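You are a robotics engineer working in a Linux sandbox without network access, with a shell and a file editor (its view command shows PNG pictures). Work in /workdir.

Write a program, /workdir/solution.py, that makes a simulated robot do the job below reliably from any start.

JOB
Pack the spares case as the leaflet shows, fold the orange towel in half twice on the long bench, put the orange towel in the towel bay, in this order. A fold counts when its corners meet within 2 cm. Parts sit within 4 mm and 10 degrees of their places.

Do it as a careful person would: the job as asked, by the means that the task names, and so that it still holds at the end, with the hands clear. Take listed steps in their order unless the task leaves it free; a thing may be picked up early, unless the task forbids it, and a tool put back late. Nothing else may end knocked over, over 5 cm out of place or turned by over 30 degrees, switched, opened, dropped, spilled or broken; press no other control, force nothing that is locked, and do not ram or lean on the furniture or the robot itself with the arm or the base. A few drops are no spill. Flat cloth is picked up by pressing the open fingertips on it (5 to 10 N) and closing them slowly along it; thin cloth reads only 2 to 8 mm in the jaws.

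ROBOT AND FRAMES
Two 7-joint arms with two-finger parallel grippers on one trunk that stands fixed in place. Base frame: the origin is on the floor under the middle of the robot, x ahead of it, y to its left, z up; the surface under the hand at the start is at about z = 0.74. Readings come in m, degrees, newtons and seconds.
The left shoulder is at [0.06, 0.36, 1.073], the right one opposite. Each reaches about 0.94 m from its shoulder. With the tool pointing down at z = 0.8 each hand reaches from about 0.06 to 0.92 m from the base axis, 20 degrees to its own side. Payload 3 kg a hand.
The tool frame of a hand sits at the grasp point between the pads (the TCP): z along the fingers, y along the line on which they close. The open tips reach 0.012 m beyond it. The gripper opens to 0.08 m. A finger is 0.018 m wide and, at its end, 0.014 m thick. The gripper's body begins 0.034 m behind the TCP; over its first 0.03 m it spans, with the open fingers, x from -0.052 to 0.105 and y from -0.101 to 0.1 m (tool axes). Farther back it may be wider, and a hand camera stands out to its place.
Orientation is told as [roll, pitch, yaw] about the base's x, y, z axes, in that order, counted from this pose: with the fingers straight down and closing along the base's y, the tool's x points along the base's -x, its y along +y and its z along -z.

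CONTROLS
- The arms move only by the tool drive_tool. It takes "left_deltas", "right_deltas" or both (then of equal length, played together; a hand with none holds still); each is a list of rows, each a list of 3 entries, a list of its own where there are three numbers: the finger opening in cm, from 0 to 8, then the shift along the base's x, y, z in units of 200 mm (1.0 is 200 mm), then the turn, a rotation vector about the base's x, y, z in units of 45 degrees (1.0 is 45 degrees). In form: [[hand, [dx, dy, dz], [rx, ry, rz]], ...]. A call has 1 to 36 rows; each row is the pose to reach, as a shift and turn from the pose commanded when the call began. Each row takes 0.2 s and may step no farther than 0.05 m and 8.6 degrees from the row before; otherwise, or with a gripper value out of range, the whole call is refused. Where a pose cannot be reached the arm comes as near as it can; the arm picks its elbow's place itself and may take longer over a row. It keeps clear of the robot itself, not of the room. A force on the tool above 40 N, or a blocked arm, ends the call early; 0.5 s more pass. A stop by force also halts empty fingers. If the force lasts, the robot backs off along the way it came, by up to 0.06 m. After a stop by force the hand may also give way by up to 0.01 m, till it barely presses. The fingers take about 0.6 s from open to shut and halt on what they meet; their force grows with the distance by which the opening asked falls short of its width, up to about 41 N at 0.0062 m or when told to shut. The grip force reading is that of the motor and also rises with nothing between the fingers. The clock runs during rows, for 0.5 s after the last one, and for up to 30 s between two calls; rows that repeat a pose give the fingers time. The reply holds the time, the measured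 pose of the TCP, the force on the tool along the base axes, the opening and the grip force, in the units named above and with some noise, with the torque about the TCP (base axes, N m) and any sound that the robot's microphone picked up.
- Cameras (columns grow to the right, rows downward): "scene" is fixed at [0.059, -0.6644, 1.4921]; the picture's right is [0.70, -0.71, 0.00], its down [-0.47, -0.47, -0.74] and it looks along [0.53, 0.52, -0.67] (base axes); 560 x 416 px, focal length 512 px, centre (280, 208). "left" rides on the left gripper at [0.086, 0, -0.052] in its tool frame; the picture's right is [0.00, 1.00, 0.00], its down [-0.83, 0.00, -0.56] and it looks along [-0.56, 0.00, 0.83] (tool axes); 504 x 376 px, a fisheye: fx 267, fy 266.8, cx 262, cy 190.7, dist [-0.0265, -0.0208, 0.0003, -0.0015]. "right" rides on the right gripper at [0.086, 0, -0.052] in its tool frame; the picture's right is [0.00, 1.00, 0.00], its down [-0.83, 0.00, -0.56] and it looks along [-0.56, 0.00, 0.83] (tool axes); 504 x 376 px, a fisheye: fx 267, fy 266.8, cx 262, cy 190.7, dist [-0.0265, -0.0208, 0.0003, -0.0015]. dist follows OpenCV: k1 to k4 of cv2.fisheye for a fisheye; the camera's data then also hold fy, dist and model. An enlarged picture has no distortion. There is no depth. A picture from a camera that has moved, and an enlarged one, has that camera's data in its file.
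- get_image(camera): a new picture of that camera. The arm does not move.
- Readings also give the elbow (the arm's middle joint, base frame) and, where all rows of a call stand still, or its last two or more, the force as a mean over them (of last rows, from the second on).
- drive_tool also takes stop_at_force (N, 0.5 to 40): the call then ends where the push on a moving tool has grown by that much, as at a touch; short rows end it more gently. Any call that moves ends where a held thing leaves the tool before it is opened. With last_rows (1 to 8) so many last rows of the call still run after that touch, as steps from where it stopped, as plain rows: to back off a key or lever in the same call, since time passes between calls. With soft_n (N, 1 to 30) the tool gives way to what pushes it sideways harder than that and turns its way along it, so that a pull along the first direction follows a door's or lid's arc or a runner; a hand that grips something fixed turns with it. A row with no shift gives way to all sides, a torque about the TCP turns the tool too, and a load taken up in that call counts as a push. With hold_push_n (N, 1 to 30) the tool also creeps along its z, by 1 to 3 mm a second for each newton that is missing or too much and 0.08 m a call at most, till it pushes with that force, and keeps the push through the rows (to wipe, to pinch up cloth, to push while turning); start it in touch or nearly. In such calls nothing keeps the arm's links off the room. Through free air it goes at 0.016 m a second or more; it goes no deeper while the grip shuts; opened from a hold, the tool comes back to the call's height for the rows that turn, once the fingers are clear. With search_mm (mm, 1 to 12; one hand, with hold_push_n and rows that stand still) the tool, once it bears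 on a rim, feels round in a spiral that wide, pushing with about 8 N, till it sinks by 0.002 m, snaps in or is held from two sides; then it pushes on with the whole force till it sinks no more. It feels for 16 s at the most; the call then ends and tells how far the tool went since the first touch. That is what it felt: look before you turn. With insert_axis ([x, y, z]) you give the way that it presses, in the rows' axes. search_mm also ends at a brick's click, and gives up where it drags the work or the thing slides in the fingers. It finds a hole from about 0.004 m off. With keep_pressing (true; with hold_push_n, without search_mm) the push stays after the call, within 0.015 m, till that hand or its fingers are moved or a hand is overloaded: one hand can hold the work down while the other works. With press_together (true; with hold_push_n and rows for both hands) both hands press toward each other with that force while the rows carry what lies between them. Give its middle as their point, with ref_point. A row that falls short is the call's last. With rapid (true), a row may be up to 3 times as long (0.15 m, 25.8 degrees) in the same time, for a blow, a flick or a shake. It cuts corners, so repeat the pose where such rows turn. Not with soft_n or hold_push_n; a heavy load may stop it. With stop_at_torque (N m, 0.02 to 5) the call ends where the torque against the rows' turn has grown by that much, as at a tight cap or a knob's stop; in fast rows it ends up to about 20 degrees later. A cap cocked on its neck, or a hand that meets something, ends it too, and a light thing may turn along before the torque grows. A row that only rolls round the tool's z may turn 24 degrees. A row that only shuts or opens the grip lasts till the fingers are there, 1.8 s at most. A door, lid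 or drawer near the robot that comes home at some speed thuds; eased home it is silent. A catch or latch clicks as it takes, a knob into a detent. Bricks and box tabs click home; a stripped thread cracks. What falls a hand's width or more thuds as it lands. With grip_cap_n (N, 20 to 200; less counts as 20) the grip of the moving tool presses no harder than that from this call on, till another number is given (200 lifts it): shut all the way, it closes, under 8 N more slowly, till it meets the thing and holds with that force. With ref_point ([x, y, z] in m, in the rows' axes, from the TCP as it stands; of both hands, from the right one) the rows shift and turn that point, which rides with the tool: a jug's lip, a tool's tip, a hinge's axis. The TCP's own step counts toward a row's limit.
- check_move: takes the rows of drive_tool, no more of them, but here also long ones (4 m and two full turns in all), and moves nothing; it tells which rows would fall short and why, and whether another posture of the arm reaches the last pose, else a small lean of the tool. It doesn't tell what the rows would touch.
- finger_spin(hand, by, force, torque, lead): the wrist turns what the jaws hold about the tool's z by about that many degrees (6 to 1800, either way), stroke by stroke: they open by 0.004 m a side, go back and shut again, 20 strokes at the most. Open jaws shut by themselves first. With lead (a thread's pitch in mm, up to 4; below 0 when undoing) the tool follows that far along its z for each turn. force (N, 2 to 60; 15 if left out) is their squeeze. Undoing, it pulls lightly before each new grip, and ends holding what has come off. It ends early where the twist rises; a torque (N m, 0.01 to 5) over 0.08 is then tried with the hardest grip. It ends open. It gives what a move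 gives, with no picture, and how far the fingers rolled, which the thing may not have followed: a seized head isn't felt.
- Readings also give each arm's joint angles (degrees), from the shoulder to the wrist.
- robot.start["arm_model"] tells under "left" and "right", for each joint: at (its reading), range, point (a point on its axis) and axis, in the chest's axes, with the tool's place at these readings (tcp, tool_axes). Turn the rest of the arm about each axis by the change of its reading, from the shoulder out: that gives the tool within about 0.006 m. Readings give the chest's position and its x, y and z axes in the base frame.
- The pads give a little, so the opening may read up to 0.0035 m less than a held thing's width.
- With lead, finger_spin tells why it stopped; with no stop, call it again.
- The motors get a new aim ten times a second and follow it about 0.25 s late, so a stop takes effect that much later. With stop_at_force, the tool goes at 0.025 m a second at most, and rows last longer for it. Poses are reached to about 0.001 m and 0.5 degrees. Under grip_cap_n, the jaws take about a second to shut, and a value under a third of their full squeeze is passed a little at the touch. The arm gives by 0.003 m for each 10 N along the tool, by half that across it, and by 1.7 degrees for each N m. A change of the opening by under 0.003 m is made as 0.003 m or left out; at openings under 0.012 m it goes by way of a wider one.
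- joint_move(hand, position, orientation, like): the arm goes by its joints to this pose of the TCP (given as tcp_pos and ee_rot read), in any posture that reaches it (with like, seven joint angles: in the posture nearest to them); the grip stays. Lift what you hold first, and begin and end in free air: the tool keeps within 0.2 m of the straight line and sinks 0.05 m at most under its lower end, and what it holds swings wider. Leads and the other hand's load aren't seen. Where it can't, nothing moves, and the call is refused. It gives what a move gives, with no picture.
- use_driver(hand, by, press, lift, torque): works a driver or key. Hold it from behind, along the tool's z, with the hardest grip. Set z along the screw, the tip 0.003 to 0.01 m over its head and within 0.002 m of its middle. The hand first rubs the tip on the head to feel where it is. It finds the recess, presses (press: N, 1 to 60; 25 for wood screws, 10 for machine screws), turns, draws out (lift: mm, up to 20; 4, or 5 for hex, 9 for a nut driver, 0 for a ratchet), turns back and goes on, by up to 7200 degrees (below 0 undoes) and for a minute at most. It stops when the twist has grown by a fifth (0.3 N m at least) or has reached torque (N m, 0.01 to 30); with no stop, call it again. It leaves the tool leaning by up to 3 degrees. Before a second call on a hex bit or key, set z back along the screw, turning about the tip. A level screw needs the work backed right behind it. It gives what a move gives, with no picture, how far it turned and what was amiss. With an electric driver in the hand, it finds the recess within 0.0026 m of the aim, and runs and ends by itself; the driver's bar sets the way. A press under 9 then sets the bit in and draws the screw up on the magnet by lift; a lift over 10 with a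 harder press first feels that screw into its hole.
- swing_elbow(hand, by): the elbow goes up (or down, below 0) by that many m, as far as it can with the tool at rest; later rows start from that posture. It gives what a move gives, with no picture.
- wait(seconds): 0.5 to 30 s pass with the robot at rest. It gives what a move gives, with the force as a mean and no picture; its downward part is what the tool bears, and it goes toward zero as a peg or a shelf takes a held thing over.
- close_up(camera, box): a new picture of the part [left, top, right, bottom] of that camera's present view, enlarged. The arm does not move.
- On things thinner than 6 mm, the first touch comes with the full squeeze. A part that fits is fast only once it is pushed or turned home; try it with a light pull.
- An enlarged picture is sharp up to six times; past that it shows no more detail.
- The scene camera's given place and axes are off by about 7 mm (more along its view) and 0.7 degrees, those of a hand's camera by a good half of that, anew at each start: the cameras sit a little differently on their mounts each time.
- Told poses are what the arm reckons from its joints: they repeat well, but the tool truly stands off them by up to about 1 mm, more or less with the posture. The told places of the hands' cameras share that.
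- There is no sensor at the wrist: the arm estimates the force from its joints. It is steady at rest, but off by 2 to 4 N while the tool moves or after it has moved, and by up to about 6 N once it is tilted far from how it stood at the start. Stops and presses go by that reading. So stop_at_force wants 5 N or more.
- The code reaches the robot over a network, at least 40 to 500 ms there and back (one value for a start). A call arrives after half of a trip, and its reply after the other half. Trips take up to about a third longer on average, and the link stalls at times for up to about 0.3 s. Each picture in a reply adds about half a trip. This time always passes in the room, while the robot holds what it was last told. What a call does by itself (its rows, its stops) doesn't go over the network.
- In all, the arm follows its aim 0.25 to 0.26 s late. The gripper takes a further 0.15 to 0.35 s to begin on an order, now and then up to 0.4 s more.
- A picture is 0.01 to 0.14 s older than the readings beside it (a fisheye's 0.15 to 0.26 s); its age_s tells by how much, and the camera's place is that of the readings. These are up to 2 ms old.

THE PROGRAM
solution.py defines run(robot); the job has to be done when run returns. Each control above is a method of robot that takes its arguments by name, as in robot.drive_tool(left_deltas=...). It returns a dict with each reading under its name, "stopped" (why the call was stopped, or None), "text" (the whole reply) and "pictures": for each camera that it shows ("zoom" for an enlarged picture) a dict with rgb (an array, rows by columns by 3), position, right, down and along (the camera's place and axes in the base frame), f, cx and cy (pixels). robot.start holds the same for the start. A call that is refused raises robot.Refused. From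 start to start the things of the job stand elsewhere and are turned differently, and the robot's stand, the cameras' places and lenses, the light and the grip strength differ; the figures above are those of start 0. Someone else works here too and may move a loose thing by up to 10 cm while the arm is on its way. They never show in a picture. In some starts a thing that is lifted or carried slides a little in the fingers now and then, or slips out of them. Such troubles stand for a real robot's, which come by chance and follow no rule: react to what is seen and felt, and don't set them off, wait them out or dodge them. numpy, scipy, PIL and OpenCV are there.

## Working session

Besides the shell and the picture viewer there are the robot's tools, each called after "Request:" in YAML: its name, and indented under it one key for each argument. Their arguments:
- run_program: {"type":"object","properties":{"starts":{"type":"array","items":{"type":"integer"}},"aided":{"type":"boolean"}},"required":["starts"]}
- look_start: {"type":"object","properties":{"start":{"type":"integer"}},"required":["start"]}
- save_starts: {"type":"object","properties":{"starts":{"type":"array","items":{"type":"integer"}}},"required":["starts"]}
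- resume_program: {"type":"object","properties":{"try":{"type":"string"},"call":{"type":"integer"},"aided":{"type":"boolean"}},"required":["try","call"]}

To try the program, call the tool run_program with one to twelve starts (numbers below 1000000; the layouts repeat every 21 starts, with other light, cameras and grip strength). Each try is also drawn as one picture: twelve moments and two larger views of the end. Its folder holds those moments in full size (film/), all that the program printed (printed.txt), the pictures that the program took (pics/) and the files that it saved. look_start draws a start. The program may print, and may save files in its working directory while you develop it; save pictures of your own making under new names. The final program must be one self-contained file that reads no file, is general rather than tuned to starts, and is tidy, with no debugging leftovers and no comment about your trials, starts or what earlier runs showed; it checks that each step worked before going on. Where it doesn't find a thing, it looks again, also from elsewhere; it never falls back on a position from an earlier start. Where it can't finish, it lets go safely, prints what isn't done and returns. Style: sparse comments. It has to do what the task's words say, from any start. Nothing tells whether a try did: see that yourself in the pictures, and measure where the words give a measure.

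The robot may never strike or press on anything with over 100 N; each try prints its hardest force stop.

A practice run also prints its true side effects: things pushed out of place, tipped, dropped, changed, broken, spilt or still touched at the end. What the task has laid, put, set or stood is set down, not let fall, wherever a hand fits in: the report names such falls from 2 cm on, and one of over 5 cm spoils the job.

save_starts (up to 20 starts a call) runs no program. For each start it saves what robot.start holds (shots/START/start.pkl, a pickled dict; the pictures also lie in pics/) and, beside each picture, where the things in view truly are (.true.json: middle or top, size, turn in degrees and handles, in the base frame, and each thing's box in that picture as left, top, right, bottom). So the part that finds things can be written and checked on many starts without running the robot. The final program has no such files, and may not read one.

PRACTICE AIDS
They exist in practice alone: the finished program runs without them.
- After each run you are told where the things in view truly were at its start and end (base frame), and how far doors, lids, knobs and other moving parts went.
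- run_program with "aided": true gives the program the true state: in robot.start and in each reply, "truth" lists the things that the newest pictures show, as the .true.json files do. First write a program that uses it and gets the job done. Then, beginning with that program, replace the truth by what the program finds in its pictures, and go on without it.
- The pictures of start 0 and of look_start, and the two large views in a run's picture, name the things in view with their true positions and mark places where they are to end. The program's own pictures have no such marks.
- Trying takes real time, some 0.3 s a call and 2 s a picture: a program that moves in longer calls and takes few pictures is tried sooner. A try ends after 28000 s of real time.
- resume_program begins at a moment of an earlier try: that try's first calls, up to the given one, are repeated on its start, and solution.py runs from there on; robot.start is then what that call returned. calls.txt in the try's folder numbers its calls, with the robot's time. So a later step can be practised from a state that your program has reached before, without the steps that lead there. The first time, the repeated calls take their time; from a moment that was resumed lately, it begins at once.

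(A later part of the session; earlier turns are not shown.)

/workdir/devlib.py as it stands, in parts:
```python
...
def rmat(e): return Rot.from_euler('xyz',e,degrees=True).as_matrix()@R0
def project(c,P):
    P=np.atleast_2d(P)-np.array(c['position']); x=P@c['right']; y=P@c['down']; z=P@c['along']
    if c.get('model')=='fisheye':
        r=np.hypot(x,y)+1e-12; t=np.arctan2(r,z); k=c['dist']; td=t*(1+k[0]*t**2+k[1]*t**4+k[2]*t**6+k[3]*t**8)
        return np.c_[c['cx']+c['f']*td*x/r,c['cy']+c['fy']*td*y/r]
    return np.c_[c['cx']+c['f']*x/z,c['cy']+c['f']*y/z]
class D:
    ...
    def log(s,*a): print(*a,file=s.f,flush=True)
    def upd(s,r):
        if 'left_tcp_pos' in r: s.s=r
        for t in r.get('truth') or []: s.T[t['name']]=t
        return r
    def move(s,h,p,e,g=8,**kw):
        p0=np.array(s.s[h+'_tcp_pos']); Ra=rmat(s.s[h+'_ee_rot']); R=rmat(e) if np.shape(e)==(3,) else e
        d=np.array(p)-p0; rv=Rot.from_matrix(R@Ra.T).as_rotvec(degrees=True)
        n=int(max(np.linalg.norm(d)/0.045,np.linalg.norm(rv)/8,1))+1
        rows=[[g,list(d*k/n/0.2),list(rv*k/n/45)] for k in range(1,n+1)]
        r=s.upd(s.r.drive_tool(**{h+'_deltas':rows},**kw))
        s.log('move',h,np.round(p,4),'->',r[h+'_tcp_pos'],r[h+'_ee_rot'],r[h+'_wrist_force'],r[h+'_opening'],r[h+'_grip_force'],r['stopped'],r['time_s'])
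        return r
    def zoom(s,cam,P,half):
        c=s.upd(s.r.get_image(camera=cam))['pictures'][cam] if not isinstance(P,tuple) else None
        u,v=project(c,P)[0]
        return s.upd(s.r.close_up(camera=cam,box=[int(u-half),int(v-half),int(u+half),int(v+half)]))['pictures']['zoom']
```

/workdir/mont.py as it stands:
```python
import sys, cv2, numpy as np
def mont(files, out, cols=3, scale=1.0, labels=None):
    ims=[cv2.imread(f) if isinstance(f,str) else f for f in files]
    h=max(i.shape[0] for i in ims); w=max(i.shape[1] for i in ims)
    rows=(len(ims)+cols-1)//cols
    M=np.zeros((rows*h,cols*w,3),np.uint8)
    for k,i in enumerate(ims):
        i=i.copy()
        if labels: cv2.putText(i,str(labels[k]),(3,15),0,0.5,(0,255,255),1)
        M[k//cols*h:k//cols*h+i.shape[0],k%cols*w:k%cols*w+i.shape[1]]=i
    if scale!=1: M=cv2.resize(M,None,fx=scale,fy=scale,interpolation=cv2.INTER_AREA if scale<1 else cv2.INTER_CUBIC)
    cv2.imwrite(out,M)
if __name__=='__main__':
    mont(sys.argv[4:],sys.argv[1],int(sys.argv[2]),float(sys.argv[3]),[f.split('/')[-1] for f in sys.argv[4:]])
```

View /workdir/tmp/a.png

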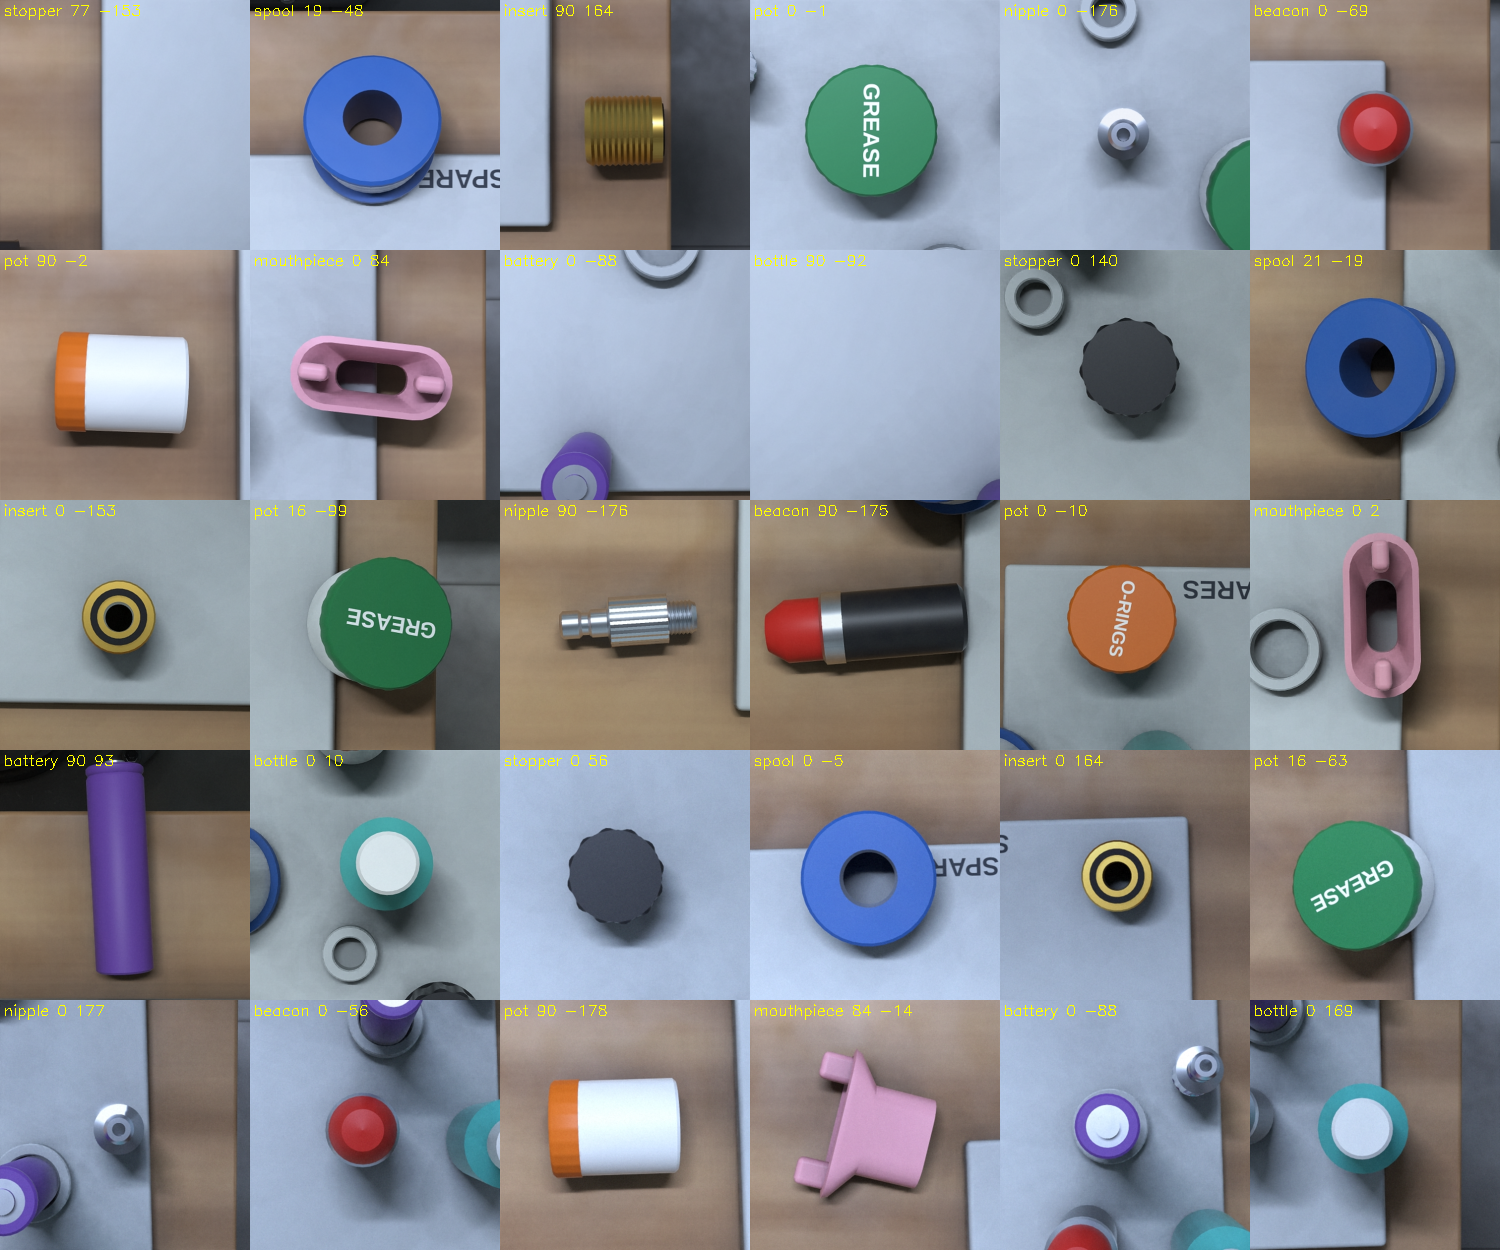

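```bash
cd /workdir; cat >> devlib.py <<'E'
def truth(s):
    T={}
    for c in ['scene','left','right']:
        for t in json.load(open(f'/workdir/shots/{s}/pics/000_{c}.true.json'))['things']: T[t['name']]=t
    return T
E
python3 -c "
from devlib import *
for s in range(21):
    T=truth(s); b=T['long bench']; c=T['yellow spares case']; P=np.array([t['centre'] for n,t in T.items() if 'tilt' in t and 'spares' not in n])
    l=T.get('spares leaflet'); d=pickle.load(open(f'shots/{s}/start.pkl','rb'))
    print(s,'front %.2f end %.2f z %.3f'%(b['top'][0]-.389,b['top'][1]+.94,b['top'][2]),b['yaw'],'case',c['centre'][:2],c['yaw'],'board',T['spares board']['centre'][:2],'towel',T['orange towel']['centre'][:2],'parts',P.min(0)[:2],P.max(0)[:2],'leaf',l and l['centre'][:2],d['chest position'], d['left_tcp_pos'][2])
"
cat > solution.py <<'E'
import sys; sys.path.insert(0,'/workdir')
from devlib import *
def run(robot):
    d=D(robot); out=[]
    d.move('left',[0.45,0.35,1.05],[0,0,0])
    for g,p,z0 in [(0,0,.77),(8,0,.77),(2,-15,.78),(2,-25,.79),(2,-35,.81),(2,-45,.83),(2,30,.78),(2,45,.78),(2,55,.79),(2,65,.8),(2,75,.81),(2,85,.83)]:
        yaw=0 if p<=0 else 180-60
        R=Rot.from_euler('z',0,degrees=True).as_matrix()@rmat([0,p,0])
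        if p>0: R=Rot.from_euler('z',90,degrees=True).as_matrix()@rmat([0,p,0])
        xy=[0.5,-0.72]
        d.move('right',xy+[0.88],R,g)
        d.move('right',xy+[z0],R,g)
        r=d.move('right',xy+[0.735],R,g,stop_at_force=6)
        d.log('PROBE',g,p,r['right_tcp_pos'],r['right_ee_rot'],r['right_wrist_force'],r['right_ft_torque'],r['stopped'])
        d.move('right',xy+[0.88],R,g)
    d.move('right',[0.5,-0.15,1.0],[0,0,0],3)
    d.move('left',[0.5,0.2,1.05],rmat([0,0,-90])@Rot.from_euler('y',-50,degrees=True).as_matrix())
    robot.get_image(camera='left')
E
```

```text
0 front 0.31 end 0.30 z 0.740 -90.0 case [0.506, -0.4] -1.0 board [0.513, 0.195] towel [0.594, -0.051] parts [0.357 0.073] [0.621 0.272] leaf [0.906, -0.201] [-0.0003, -0.0001, 1.0731] 1.0535
1 front 0.36 end 0.25 z 0.740 -90.0 case [0.591, -0.452] -88.0 board [0.555, 0.14] towel [0.641, -0.125] parts [0.392 0.021] [0.751 0.244] leaf None [-0.0, -0.0002, 1.073] 1.0404
2 front 0.36 end 0.20 z 0.740 -90.0 case [0.625, -0.552] -77.0 board [0.552, 0.09] towel [0.619, -0.187] parts [ 0.36  -0.003] [0.745 0.196] leaf None [0.0, 0.0001, 1.073] 1.0008
3 front 0.31 end 0.40 z 0.740 -90.0 case [0.531, -0.296] -146.0 board [0.52, 0.286] towel [0.613, 0.007] parts [0.354 0.186] [0.665 0.401] leaf [0.947, -0.01] [-0.0002, -0.0, 1.0729] 1.0739
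4 front 0.31 end 0.40 z 0.740 -90.0 case [0.484, -0.255] -6.0 board [0.496, 0.306] towel [0.604, 0.037] parts [0.345 0.17 ] [0.669 0.378] leaf [0.933, -0.081] [0.0001, -0.0001, 1.073] 1.0863
5 front 0.36 end 0.25 z 0.740 -90.0 case [0.538, -0.491] 94.0 board [0.539, 0.15] towel [0.655, -0.105] parts [0.397 0.033] [0.694 0.221] leaf [0.927, -0.224] [0.0, -0.0001, 1.073] 1.0103
6 front 0.36 end 0.30 z 0.740 -90.0 case [0.71, -0.457] -94.0 board [0.546, 0.17] towel [0.656, -0.105] parts [0.392 0.112] [0.849 0.284] leaf None [0.0, -0.0002, 1.0729] 1.0268
7 front 0.36 end 0.35 z 0.740 -90.0 case [0.571, -0.421] -117.0 board [0.556, 0.223] towel [0.635, -0.009] parts [0.422 0.157] [0.703 0.328] leaf None [-0.0002, -0.0, 1.073] 0.9928
8 front 0.36 end 0.25 z 0.740 -90.0 case [0.636, -0.51] -179.0 board [0.566, 0.143] towel [0.655, -0.126] parts [0.414 0.05 ] [0.701 0.219] leaf None [0.0001, -0.0001, 1.0731] 1.0828
9 front 0.31 end 0.40 z 0.740 -90.0 case [0.558, -0.391] 151.0 board [0.498, 0.3] towel [0.592, 0.026] parts [0.319 0.189] [0.636 0.369] leaf None [0.0002, -0.0001, 1.073] 1.0574
10 front 0.31 end 0.25 z 0.740 -90.0 case [0.541, -0.5] 154.0 board [0.505, 0.14] towel [0.604, -0.104] parts [0.342 0.019] [0.7   0.248] leaf None [0.0002, 0.0, 1.0729] 1.0025
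11 front 0.36 end 0.30 z 0.740 -90.0 case [0.587, -0.467] -176.0 board [0.555, 0.19] towel [0.652, -0.111] parts [0.409 0.079] [0.739 0.282] leaf None [-0.0, 0.0001, 1.0729] 1.0427
12 front 0.26 end 0.25 z 0.740 -90.0 case [0.501, -0.447] 16.0 board [0.467, 0.145] towel [0.549, -0.131] parts [0.269 0.029] [0.593 0.239] leaf None [0.0001, -0.0, 1.073] 1.0489
13 front 0.31 end 0.35 z 0.740 -90.0 case [0.511, -0.398] 143.0 board [0.506, 0.231] towel [0.614, -0.006] parts [0.325 0.127] [0.655 0.312] leaf [0.896, -0.014] [-0.0001, -0.0001, 1.0731] 1.0667
14 front 0.26 end 0.20 z 0.740 -90.0 case [0.501, -0.541] 179.0 board [0.455, 0.09] towel [0.541, -0.198] parts [ 0.304 -0.029] [0.59  0.184] leaf [0.851, -0.315] [-0.0001, -0.0001, 1.0731] 1.0036
15 front 0.77 end 0.70 z 0.740 -45.0 case [0.858, -0.28] -118.0 board [0.435, 0.209] towel [0.683, 0.076] parts [0.264 0.052] [0.537 0.376] leaf [0.904, 0.315] [0.0001, 0.0002, 1.0729] 0.9907
16 front 0.26 end 0.25 z 0.740 -90.0 case [0.51, -0.507] 90.0 board [0.453, 0.143] towel [0.524, -0.127] parts [0.267 0.029] [0.637 0.22 ] leaf [0.878, -0.266] [0.0001, -0.0001, 1.0728] 1.0046
17 front 0.31 end 0.25 z 0.740 -90.0 case [0.527, -0.479] -100.0 board [0.505, 0.14] towel [0.62, -0.138] parts [0.378 0.053] [0.701 0.203] leaf None [-0.0, 0.0, 1.0729] 0.9961
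18 front 0.26 end 0.30 z 0.740 -90.0 case [0.438, -0.456] -173.0 board [0.459, 0.193] towel [0.598, -0.09] parts [0.311 0.089] [0.579 0.268] leaf [0.892, -0.103] [-0.0, 0.0001, 1.0729] 1.0411
19 front 0.36 end 0.30 z 0.740 -90.0 case [0.569, -0.381] -84.0 board [0.56, 0.18] towel [0.646, -0.076] parts [0.412 0.106] [0.751 0.287] leaf None [0.0001, -0.0, 1.073] 1.0737
20 front 0.26 end 0.20 z 0.740 -90.0 case [0.492, -0.475] -105.0 board [0.464, 0.086] towel [0.572, -0.168] parts [ 0.336 -0.06 ] [0.611 0.196] leaf [0.855, -0.294] [-0.0001, 0.0001, 1.0731] 0.9978
```

Request:
run_program:
  starts: [0]

```text
start 0: the program ran to its end; ended at 85 s after 52 calls; force stops 0; side effects: none; picture: runs/006_start0/film.png
truly, at the start (base frame, m): yellow spares case middle [0.506, -0.4, 0.755], turned -1.0 degrees; green grease pot middle [0.593, 0.103, 0.76], turned -63.0 degrees; orange seal pot middle [0.496, 0.073, 0.755], turned -178.0 degrees; blue line spool middle [0.37, 0.164, 0.761], turned -5.0 degrees; teal defog bottle middle [0.621, 0.272, 0.782], turned 169.0 degrees; marker beacon middle [0.616, 0.227, 0.779], turned -56.0 degrees; black valve stopper middle [0.495, 0.216, 0.763], turned 56.0 degrees; brass valve insert middle [0.377, 0.246, 0.76], turned 164.0 degrees; pink mouthpiece middle [0.357, 0.077, 0.751], turned -14.0 degrees; purple torch battery middle [0.576, 0.235, 0.78], turned -88.0 degrees; inflator nipple middle [0.557, 0.266, 0.769], turned 177.0 degrees; orange towel middle [0.594, -0.051, 0.761], its own corners [[0.564, -0.093, 0.743], [0.515, -0.004, 0.743], [0.549, 0.007, 0.78], [0.673, -0.165, 0.743]], 29% lying open; long bench top [0.699, -0.64, 0.74], turned -90.0 degrees; towel bay top [0.508,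 -0.318, 0.745], turned -1.0 degrees; spares board middle [0.513, 0.195, 0.748], turned -88.0 degrees; spares leaflet middle [0.906, -0.201, 0.873], turned -89.0 degrees
truly, at the end (base frame, m): yellow spares case middle [0.506, -0.4, 0.755], turned -1.0 degrees; green grease pot middle [0.593, 0.103, 0.76], turned -63.0 degrees; orange seal pot middle [0.496, 0.073, 0.755], turned -178.0 degrees; blue line spool middle [0.37, 0.164, 0.761], turned -5.0 degrees; teal defog bottle middle [0.621, 0.272, 0.782], turned 169.0 degrees; marker beacon middle [0.616, 0.227, 0.779], turned -56.0 degrees; black valve stopper middle [0.495, 0.216, 0.763], turned 56.0 degrees; brass valve insert middle [0.377, 0.246, 0.76], turned 164.0 degrees; pink mouthpiece middle [0.357, 0.077, 0.751], turned -14.0 degrees; purple torch battery middle [0.576, 0.235, 0.78], turned -88.0 degrees; inflator nipple middle [0.557, 0.266, 0.769], turned 177.0 degrees; orange towel middle [0.594, -0.051, 0.761], its own corners [[0.564, -0.093, 0.743], [0.515, -0.004, 0.743], [0.549, 0.007, 0.78], [0.673, -0.165, 0.743]], 29% lying open; long bench top [0.699, -0.64, 0.74], turned -90.0 degrees; towel bay top [0.508, -0.318, 0.745], turned -1.0 degrees; spares board middle [0.513, 0.195, 0.748], turned -88.0 degrees; spares leaflet middle [0.906, -0.201, 0.873], turned -89.0 degrees
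```

```bash
cd /workdir; grep PROBE runs/006_start0/log.txt | cut -c1-220; python3 -c "
from devlib import *
for n,t in truth(15).items(): print(n,t.get('centre',t.get('top')),t.get('yaw'))
"; ls runs/006_start0/pics; python3 mont.py tmp/a.png 2 1.3 runs/006_start0/pics/05*left.png runs/006_start0/film/09*.png
```

```text
PROBE 0 0 [0.4996, -0.7199, 0.7519] [0.1, 0.0, 0.0] [-0.6, -1.3, -2.0] [0.07, 0.03, -0.04] stopped in row 2 (right hand): the force on the tool changed by as much as was asked; the commanded pose now lies on the row's li
PROBE 8 0 [0.4993, -0.7198, 0.7521] [0.0, 0.0, 0.0] [-1.0, -0.6, 1.3] [-0.04, 0.02, 0.09] stopped in row 2 (right hand): the force on the tool changed by as much as was asked; the commanded pose now lies on the row's lin
PROBE 2 -15 [0.5004, -0.7196, 0.7539] [0.1, -15.3, -0.3] [-0.9, -2.1, -1.7] [0.15, -0.14, -0.01] stopped in row 2 (right hand): the force on the tool changed by as much as was asked; the commanded pose now lies on the ro
PROBE 2 -25 [0.4997, -0.7205, 0.7546] [0.1, -25.1, 0.1] [-2.3, -2.5, -0.5] [0.16, -0.09, 0.08] stopped in row 2 (right hand): the force on the tool changed by as much as was asked; the commanded pose now lies on the row'
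PROBE 2 -35 [0.4994, -0.7196, 0.7551] [0.1, -34.7, 0.1] [-1.8, -1.3, 1.7] [0.16, -0.08, 0.16] stopped in row 2 (right hand): the force on the tool changed by as much as was asked; the commanded pose now lies on the row's
PROBE 2 -45 [0.4999, -0.7196, 0.7723] [-0.2, -44.7, 0.1] [-3.0, -3.1, -1.5] [0.08, -0.36, 0.11] stopped in row 3 (right hand): the force on the tool changed by as much as was asked; the commanded pose now lies on the row
PROBE 2 30 [0.4996, -0.7197, 0.7546] [0.1, 30.2, 89.9] [-2.9, -2.8, 0.4] [0.09, -0.22, 0.23] stopped in row 2 (right hand): the force on the tool changed by as much as was asked; the commanded pose now lies on the row's 
PROBE 2 45 [0.4996, -0.7195, 0.7542] [0.1, 44.9, 90.0] [-3.0, -0.8, 1.5] [0.14, -0.21, 0.36] stopped in row 2 (right hand): the force on the tool changed by as much as was asked; the commanded pose now lies on the row's 
PROBE 2 55 [0.5003, -0.7199, 0.7559] [0.6, 54.7, 90.4] [-2.5, 0.9, 0.5] [0.01, -0.14, 0.19] stopped in row 2 (right hand): the force on the tool changed by as much as was asked; the commanded pose now lies on the row's l
PROBE 2 65 [0.5003, -0.7197, 0.7675] [0.7, 64.8, 90.7] [-3.3, -1.4, -0.8] [-0.05, -0.18, 0.39] stopped in row 2 (right hand): the force on the tool changed by as much as was asked; the commanded pose now lies on the row'
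PROBE 2 75 [0.4993, -0.7205, 0.7778] [0.5, 74.7, 90.6] [-2.0, -0.1, -0.2] [-0.03, 0.1, 0.1] stopped in row 2 (right hand): the force on the tool changed by as much as was asked; the commanded pose now lies on the row's l
PROBE 2 85 [0.4997, -0.7199, 0.8002] [0.3, 84.7, 90.3] [-2.1, -2.9, 2.0] [0.26, -0.15, 0.26] stopped in row 2 (right hand): the force on the tool changed by as much as was asked; the commanded pose now lies on the row's 
yellow spares case [0.858, -0.28, 0.755] -118.0
green grease pot [0.264, 0.14, 0.761] 101.0
orange seal pot [0.45, 0.052, 0.755] 46.0
blue line spool [0.537, 0.216, 0.761] -76.0
teal defog bottle [0.414, 0.23, 0.782] -98.0
marker beacon [0.471, 0.376, 0.771] -22.0
black valve stopper [0.33, 0.158, 0.763] -45.0
brass valve insert [0.467, 0.163, 0.76] -180.0
pink mouthpiece [0.342, 0.11, 0.767] -138.0
purple torch battery [0.4, 0.299, 0.772] 90.0
inflator nipple [0.332, 0.228, 0.761] 133.0
orange towel [0.683, 0.076, 0.764] None
long bench [1.159, -0.241, 0.74] -45.0
towel bay [0.931, -0.318, 0.745] -118.0
spares board [0.435, 0.209, 0.748] -45.0
spares leaflet [0.904, 0.315, 0.873] -48.0
000_left.json
000_left.png
000_right.json
000_right.png
000_scene.json
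000_scene.png
066_left.json
066_left.png[ WARN:0@0.012] global loadsave.cpp:275 findDecoder imread_('runs/006_start0/pics/05*left.png'): can't open/read file: check file path/integrity
Traceback (most recent call last):
  File "/workdir/mont.py", line 14, in <module>
    mont(sys.argv[4:],sys.argv[1],int(sys.argv[2]),float(sys.argv[3]),[f.split('/')[-1] for f in sys.argv[4:]])
    ~~~~^^^^^^^^^^^^^^^^^^^^^^^^^^^^^^^^^^^^^^^^^^^^^^^^^^^^^^^^^^^^^^^^^^^^^^^^^^^^^^^^^^^^^^^^^^^^^^^^^^^^^^^
  File "/workdir/mont.py", line 4, in mont
    h=max(i.shape[0] for i in ims); w=max(i.shape[1] for i in ims)
  File "/workdir/mont.py", line 4, in <genexpr>
    h=max(i.shape[0] for i in ims); w=max(i.shape[1] for i in ims)
          ^^^^^^^
AttributeError: 'NoneType' object has no attribute 'shape'
```

View /workdir/tmp/a.png

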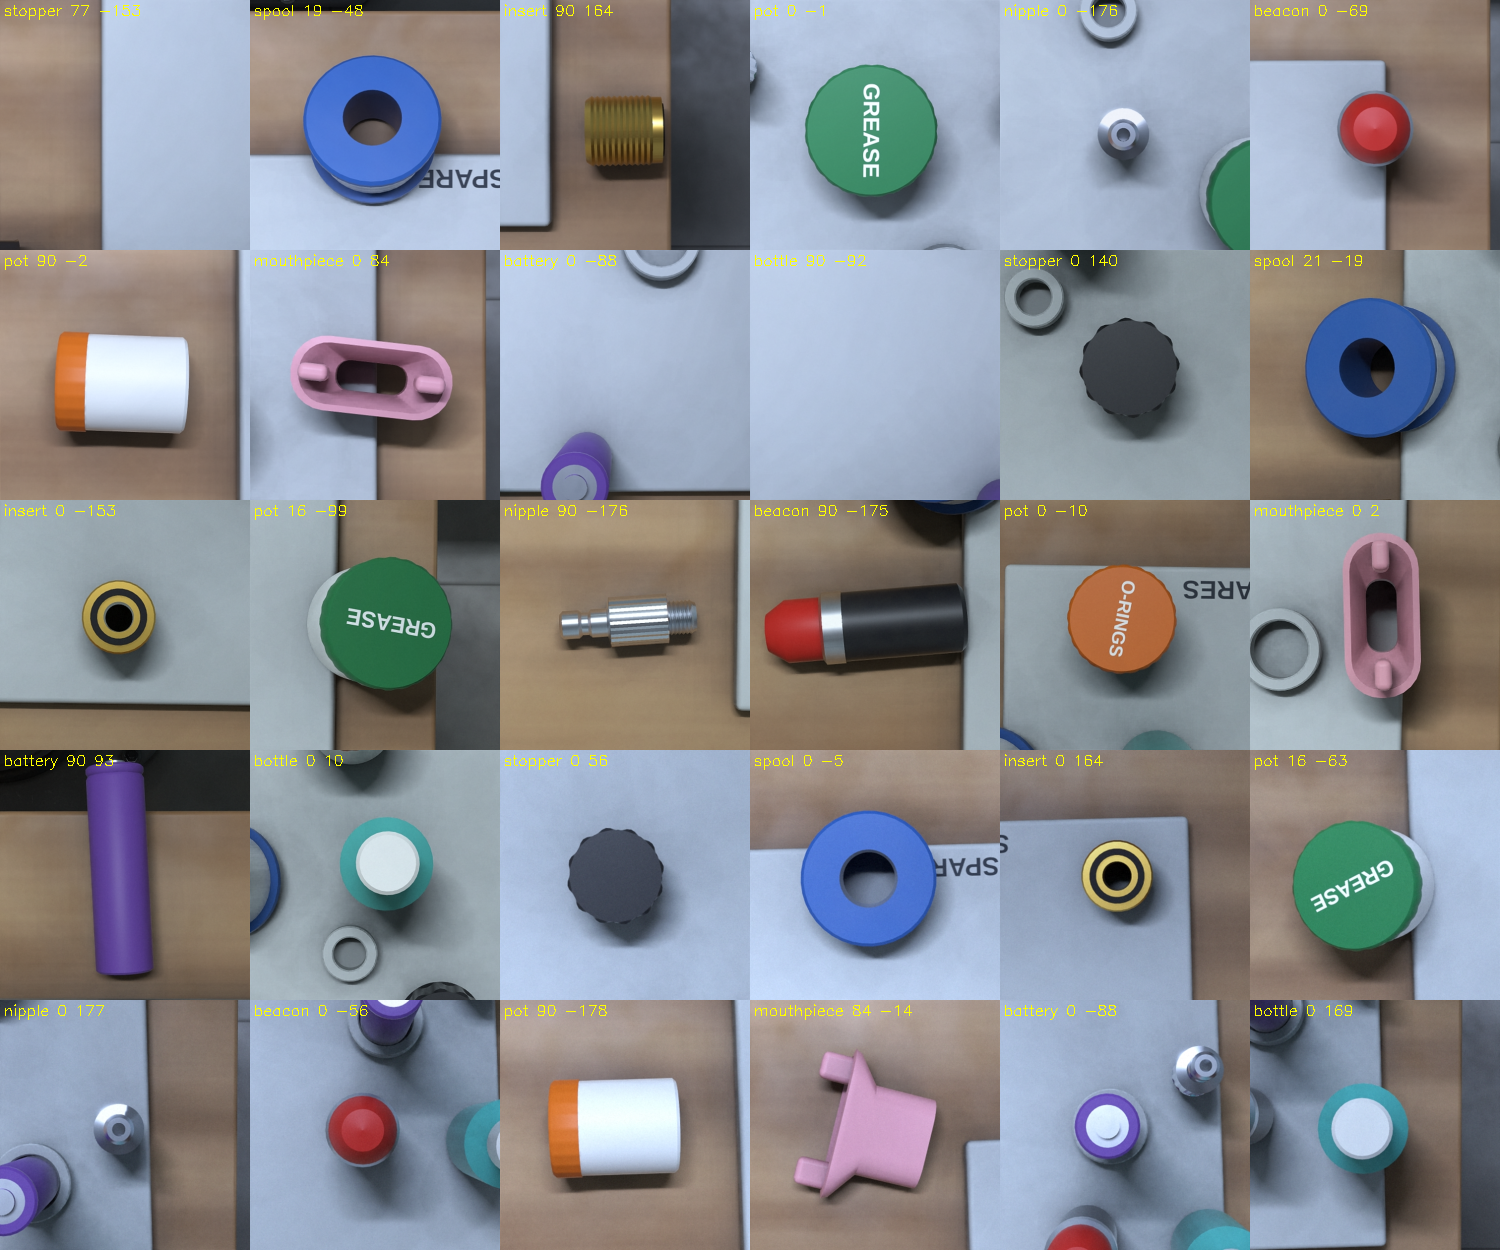

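```bash
cd /workdir; rm tmp/a.png; grep PROBE runs/006_start0/log.txt | head -1 | cut -c100-; python3 mont.py tmp/a.png 2 1.3 runs/006_start0/pics/066_left.png runs/006_start0/film/08*.png
```

```text
in row 2 (right hand): the force on the tool changed by as much as was asked; the commanded pose now lies on the row's line, as far along as the tool got
```

View /workdir/tmp/a.png

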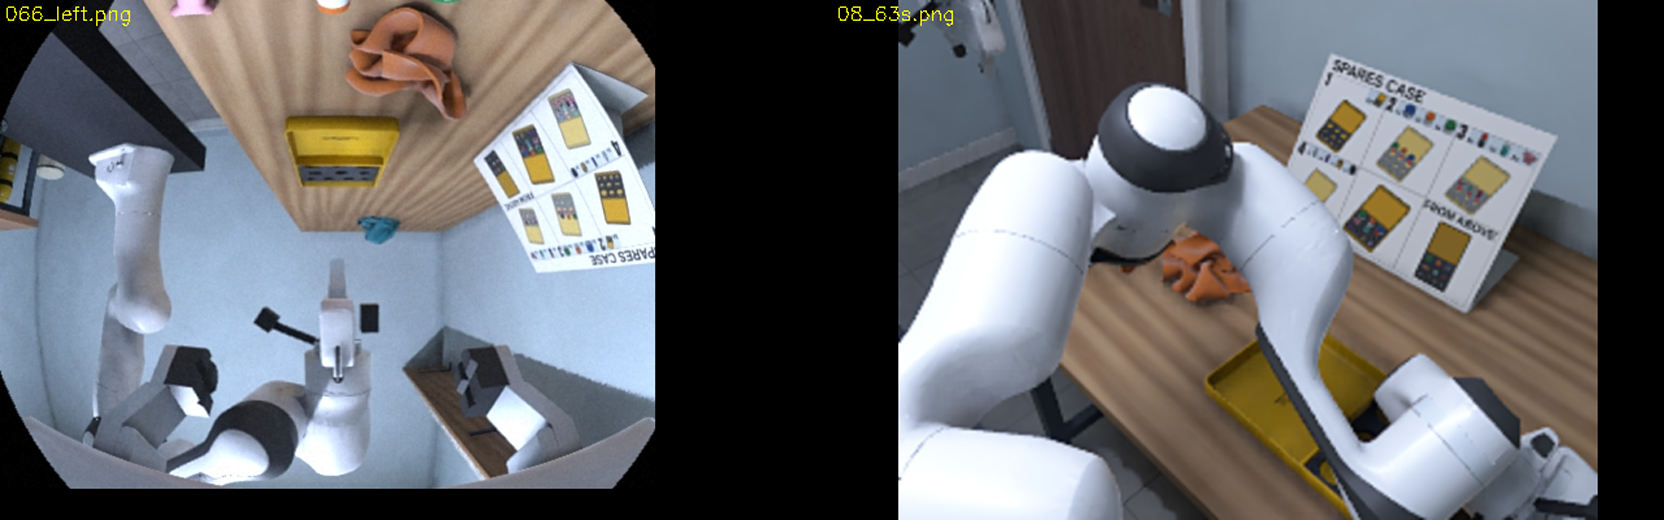

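```bash
cd /workdir; cat > solution.py <<'E'
import sys; sys.path.insert(0,'/workdir')
from devlib import *
def run(robot):
    d=D(robot); out=[]
    d.move('right',[0.5,-0.2,1.0],[0,0,0],3)
    R=rmat([0,0,-90])@Rot.from_euler('y',-56,degrees=True).as_matrix()
    d.move('left',np.array([0.5,0.2,1.04])-R@[0.086,0,-0.052],R)
    for yaw,g in ((0,3),(90,3),(-90,6)):
        d.move('right',[0.5,-0.2,1.0],[0,0,yaw],g)
        d.move('right',[0.5,-0.2,1.0],[0,0,yaw],g)
        z=d.zoom('left',np.array([0.5,-0.2,1.06]),85); out.append((dict(d.s),z))
    pickle.dump(out,open('hand.pkl','wb')); out=[]
    d.move('right',[0.45,-0.55,1.05],[0,0,0])
    d.move('left',[0.5,0.2,1.05],[0,0,0])
    d.move('left',[0.55,0.15,1.05],[0,10,0]); d.upd(robot.get_image(camera='left'))
    for n in ['teal defog bottle','black valve stopper','brass valve insert','pink mouthpiece','blue line spool','green grease pot']:
      for p in (5,-25):
        t=d.T[n]; P=np.array(t['centre'])
        R=rmat([0,p,0]); along=R@[-.56,0,.83]; cam=P-along*(0.2 if p>0 else 0.28)
        d.move('left',cam-R@[0.086,0,-0.052],R)
        z=d.zoom('left',P,48)
        out.append((n,t,z))
    pickle.dump(out,open('parts.pkl','wb'))
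E
```

```text
(no output)
```

Request:
run_program:
  starts: [1]
  aided: true

```text
start 1: the program ran to its end; ended at 47 s after 54 calls; force stops 0; side effects: none; picture: runs/007_start1/film.png
truly, at the start (base frame, m): yellow spares case middle [0.591, -0.452, 0.755], turned -88.0 degrees; green grease pot middle [0.566, 0.153, 0.764], turned -1.0 degrees; orange seal pot middle [0.564, 0.021, 0.755], turned -2.0 degrees; blue line spool middle [0.392, 0.113, 0.759], turned -48.0 degrees; teal defog bottle middle [0.751, 0.107, 0.754], turned -92.0 degrees; marker beacon middle [0.425, 0.216, 0.779], turned -69.0 degrees; black valve stopper middle [0.691, 0.033, 0.754], turned -153.0 degrees; brass valve insert middle [0.678, 0.244, 0.751], turned 164.0 degrees; pink mouthpiece middle [0.554, 0.218, 0.767], turned 84.0 degrees; purple torch battery middle [0.697, 0.151, 0.78], turned -88.0 degrees; inflator nipple middle [0.545, 0.107, 0.769], turned -176.0 degrees; orange towel middle [0.641, -0.125, 0.761], its own corners [[0.598, -0.162, 0.743], [0.564, -0.066, 0.752], [0.622, -0.03, 0.782], [0.74, -0.242, 0.743]], 37% lying open; long bench top [0.749, -0.69, 0.74], turned -90.0 degrees; towel bay top [0.673, -0.449, 0.745], turned -88.0 degrees; spares board middle [0.555, 0.14, 0.748], turned -90.0 degrees
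truly, at the end (base frame, m): yellow spares case middle [0.591, -0.452, 0.755], turned -88.0 degrees; green grease pot middle [0.566, 0.153, 0.764], turned -1.0 degrees; orange seal pot middle [0.564, 0.021, 0.755], turned -2.0 degrees; blue line spool middle [0.392, 0.113, 0.759], turned -48.0 degrees; teal defog bottle middle [0.751, 0.107, 0.754], turned -92.0 degrees; marker beacon middle [0.425, 0.216, 0.779], turned -69.0 degrees; black valve stopper middle [0.691, 0.033, 0.754], turned -153.0 degrees; brass valve insert middle [0.678, 0.244, 0.751], turned 164.0 degrees; pink mouthpiece middle [0.554, 0.218, 0.767], turned 84.0 degrees; purple torch battery middle [0.697, 0.151, 0.78], turned -88.0 degrees; inflator nipple middle [0.545, 0.107, 0.769], turned -176.0 degrees; orange towel middle [0.641, -0.125, 0.761], its own corners [[0.598, -0.162, 0.743], [0.564, -0.066, 0.752], [0.622, -0.03, 0.782], [0.74, -0.242, 0.743]], 37% lying open; long bench top [0.749, -0.69, 0.74], turned -90.0 degrees; towel bay top [0.673, -0.449, 0.745], turned -88.0 degrees; spares board middle [0.555, 0.14, 0.748], turned -90.0 degrees
```

```bash
cd /workdir; cat > tmp/v.py <<'E'
import sys; sys.path.insert(0,'/workdir')
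from devlib import *; from mont import *
ims=[]
for s,z in pickle.load(open('runs/007_start1/hand.pkl','rb')):
    P=np.array(s['right_tcp_pos'])
    gx,gz=np.meshgrid(np.arange(-.12,.12,.0005),np.arange(.14,-.03,-.0005))
    uv=project(z,np.c_[P[0]+gx.ravel(),np.full(gx.size,P[1]),P[2]+gz.ravel()]).astype(np.float32).reshape(*gx.shape,2)
    im=cv2.remap(z['rgb'][:,:,::-1].copy(),uv[...,0],uv[...,1],cv2.INTER_LINEAR)
    for k in range(0,480,40): im[::4,k]=(0,0,255)
    for k in range(0,340,40): im[k,::4]=(0,0,255)
    cv2.circle(im,(240,280),3,(0,255,0),-1)
    ims.append(im)
mont(ims,'tmp/a.png',3,1.1)
mont([cv2.resize(z['rgb'][::-1,::-1,::-1],(250,250),interpolation=cv2.INTER_AREA) for n,t,z in pickle.load(open('runs/007_start1/parts.pkl','rb'))],'tmp/b.png',6)
E
python3 tmp/v.py
```

```text
(no output)
```

View /workdir/tmp/a.png

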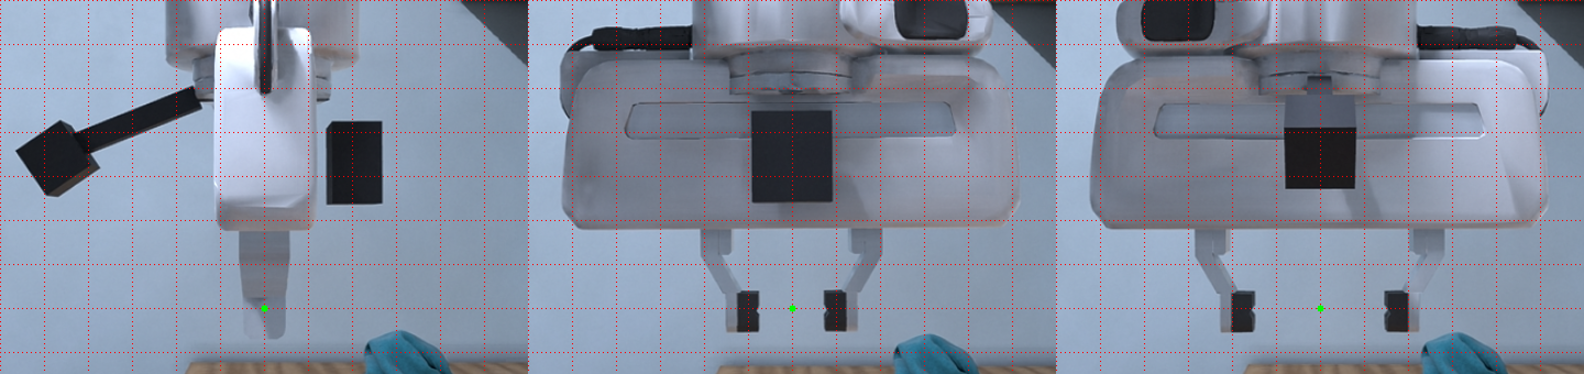

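View /workdir/tmp/b.png

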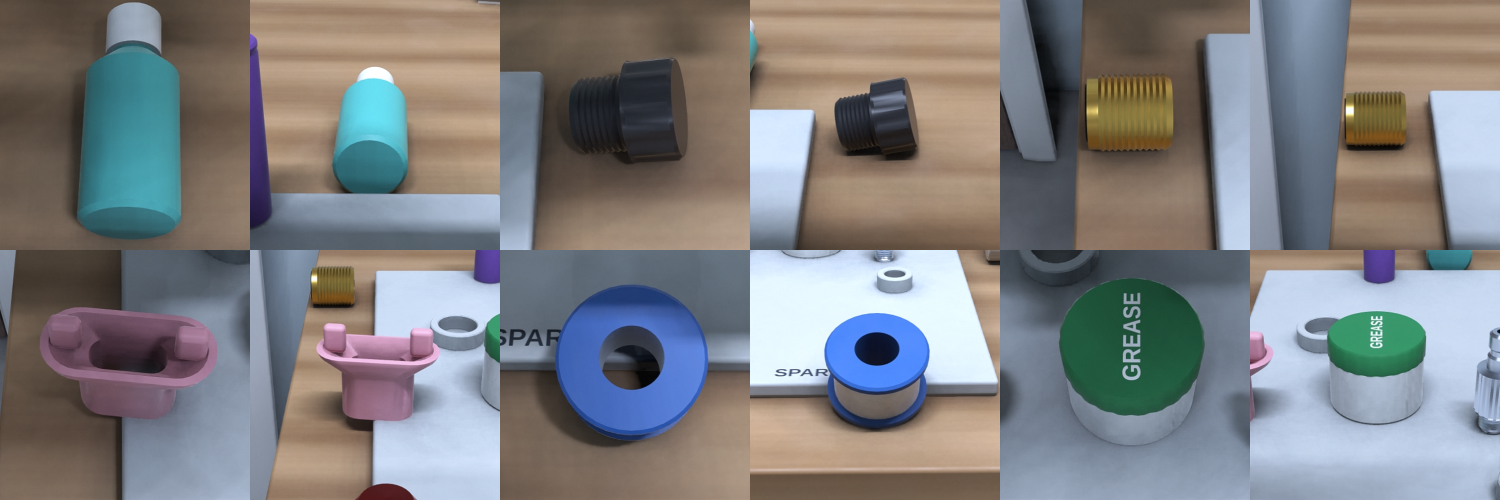

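```bash
cd /workdir
cat > solution.py <<'E'
import sys; sys.path.insert(0,'/workdir')
from devlib import *
def run(robot):
    d=D(robot); out=[]
    t0=time.time()
    def tw(tag,cam='scene'):
        d.upd(robot.get_image(camera=cam)); t=d.T['orange towel']; d.log(tag,t['own_corners'],t['lies_open'],t['top_z'],round(time.time()-t0,1))
    d.move('left',[0.45,0.35,1.05],[0,0,0])
    d.move('right',[0.6,-0.05,1.0],[0,25,0])
    d.zoom('right',np.array([0.594,-0.051,0.76]),95)
    c=np.array([0.66,-0.143])
    d.move('right',[*c,0.8],[0,0,30],4)
    d.move('right',[*c,0.765],[0,0,30],4)
    d.move('right',[*c,0.745],[0,0,30],4,stop_at_force=5)
    r=d.upd(robot.drive_tool(right_deltas=[[g,[0,0,0],[0,0,0]] for g in (4,4,3.5,3,2.5,2,1.5,1,.5,0,0,0)],hold_push_n=7))
    d.log(r['text'])
    d.zoom('right',np.array(r['right_tcp_pos']),110)
    d.move('right',[*c,0.85],[0,0,30],0)
    d.move('right',[0.58,-0.05,1.0],[0,0,0],0)
    d.move('right',[0.58,-0.05,1.22],[0,0,0],0)
    tw('hang')
    R=rmat([0,0,-90])@Rot.from_euler('y',-40,degrees=True).as_matrix()
    d.move('left',np.array([0.58,0.40,1.1])-R@[0.086,0,-0.052],R)
    d.zoom('left',np.array([0.58,-0.05,1.0]),130)
    tw('hang','left')
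    d.move('left',[0.45,0.35,1.05],[0,0,0])
    d.move('right',[0.74,-0.05,1.16],[0,0,0],0)
    d.move('right',[0.70,-0.05,1.05],[0,0,0],0)
    d.move('right',[0.35,-0.05,0.78],[0,0,0],0)
    tw('laid')
    d.move('right',[0.35,-0.05,0.78],[0,0,0],4)
    d.move('right',[0.35,-0.05,0.9],[0,0,0],8)
    d.move('right',[0.55,-0.05,1.1],[0,25,0])
    d.zoom('right',np.array([0.55,-0.051,0.76]),140)
    tw('laid','right')
E
```

```text
(no output)
```

Request:
run_program:
  starts: [0]
  aided: true

```text
start 0: the program crashed; ended at 18 s after 10 calls; force stops 0; side effects: spares towel is still touched; picture: runs/008_start0/film.png
truly, at the start (base frame, m): yellow spares case middle [0.506, -0.4, 0.755], turned -1.0 degrees; green grease pot middle [0.593, 0.103, 0.76], turned -63.0 degrees; orange seal pot middle [0.496, 0.073, 0.755], turned -178.0 degrees; blue line spool middle [0.37, 0.164, 0.761], turned -5.0 degrees; teal defog bottle middle [0.621, 0.272, 0.782], turned 169.0 degrees; marker beacon middle [0.616, 0.227, 0.779], turned -56.0 degrees; black valve stopper middle [0.495, 0.216, 0.763], turned 56.0 degrees; brass valve insert middle [0.377, 0.246, 0.76], turned 164.0 degrees; pink mouthpiece middle [0.357, 0.077, 0.751], turned -14.0 degrees; purple torch battery middle [0.576, 0.235, 0.78], turned -88.0 degrees; inflator nipple middle [0.557, 0.266, 0.769], turned 177.0 degrees; orange towel middle [0.594, -0.051, 0.761], its own corners [[0.564, -0.093, 0.743], [0.515, -0.004, 0.743], [0.549, 0.007, 0.78], [0.673, -0.165, 0.743]], 29% lying open; long bench top [0.699, -0.64, 0.74], turned -90.0 degrees; towel bay top [0.508, -0.318, 0.745], turned -1.0 degrees; spares board middle [0.513, 0.195, 0.748], turned -88.0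 degrees; spares leaflet middle [0.906, -0.201, 0.873], turned -89.0 degrees
truly, at the end (base frame, m): yellow spares case middle [0.506, -0.4, 0.755], turned -1.0 degrees; green grease pot middle [0.593, 0.103, 0.76], turned -63.0 degrees; orange seal pot middle [0.496, 0.073, 0.755], turned -178.0 degrees; blue line spool middle [0.37, 0.164, 0.761], turned -5.0 degrees; teal defog bottle middle [0.621, 0.272, 0.782], turned 169.0 degrees; marker beacon middle [0.616, 0.227, 0.779], turned -56.0 degrees; black valve stopper middle [0.495, 0.216, 0.763], turned 56.0 degrees; brass valve insert middle [0.377, 0.246, 0.76], turned 164.0 degrees; pink mouthpiece middle [0.357, 0.077, 0.751], turned -14.0 degrees; purple torch battery middle [0.576, 0.235, 0.78], turned -88.0 degrees; inflator nipple middle [0.557, 0.266, 0.769], turned 177.0 degrees; orange towel middle [0.601, -0.056, 0.76], its own corners [[0.563, -0.093, 0.743], [0.515, -0.004, 0.744], [0.557, -0.006, 0.784], [0.666, -0.162, 0.743]], 29% lying open; long bench top [0.699, -0.64, 0.74], turned -90.0 degrees; towel bay top [0.508, -0.318, 0.745], turned -1.0 degrees; spares leaflet middle [0.906, -0.201, 0.873], turned -89.0 degrees; spares board middle [0.513, 0.195, 0.748], turned -88.0 degrees
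Traceback (most recent call last):
  File "solution.py", line 17, in run
    d.zoom('right',np.array(r['right_tcp_pos']),110)
    ~~~~~~^^^^^^^^^^^^^^^^^^^^^^^^^^^^^^^^^^^^^^^^^^
  File "/workdir/devlib.py", line 30, in zoom
    return s.upd(s.r.close_up(camera=cam,box=[int(u-half),int(v-half),int(u+half),int(v+half)]))['pictures']['zoom']
                 ~~~~~~~~~~~~^^^^^^^^^^^^^^^^^^^^^^^^^^^^^^^^^^^^^^^^^^^^^^^^^^^^^^^^^^^^^^^^^^
Refused: 417 is not a number from 0 to 376
```

```bash
cd /workdir; R=runs/008_start0; cut -c1-210 $R/log.txt | grep -v "^left_\|joint\|chest\|elbow"; python3 mont.py tmp/a.png 3 1 $R/pics/*zoom.png $(ls $R/pics/*scene.png | tail -2)
```

```text
move left [0.45 0.35 1.05] -> [0.4498, 0.3499, 1.049] [-0.2, -0.1, -0.1] [1.3, -1.5, 1.5] 0.0799 0.0 None 2.0
move right [ 0.6  -0.05  1.  ] -> [0.5995, -0.0499, 1.0005] [-0.1, 24.9, 0.0] [3.2, -2.2, 0.9] 0.0799 0.0 None 4.3
move right [ 0.66  -0.143  0.8  ] -> [0.6601, -0.1425, 0.8004] [0.3, -0.1, 30.0] [-1.2, -1.9, -1.6] 0.0401 0.0 None 7.1
move right [ 0.66  -0.143  0.765] -> [0.6601, -0.1426, 0.7648] [-0.2, 0.0, 30.1] [-0.1, -1.1, 0.3] 0.0401 0.2 None 8.1
move right [ 0.66  -0.143  0.745] -> [0.6601, -0.1423, 0.7598] [-0.1, -0.1, 30.1] [0.8, -0.7, 1.2] 0.0401 0.1 stopped in row 2 (right hand): the force on the tool changed by as much as was asked; the commanded 
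time_s: 18.1
right_tcp_pos: [0.6611, -0.1419, 0.7581]
right_ee_rot: [-0.2, -0.1, 30.0]
right_wrist_force: [1.1, -2.3, 6.8]
right_mean force: [0.31, -2.39, 6.66]
right_ft_torque: [0.39, 0.12, -0.03]
right_opening: 0.005
right_grip_force: 10.4
```

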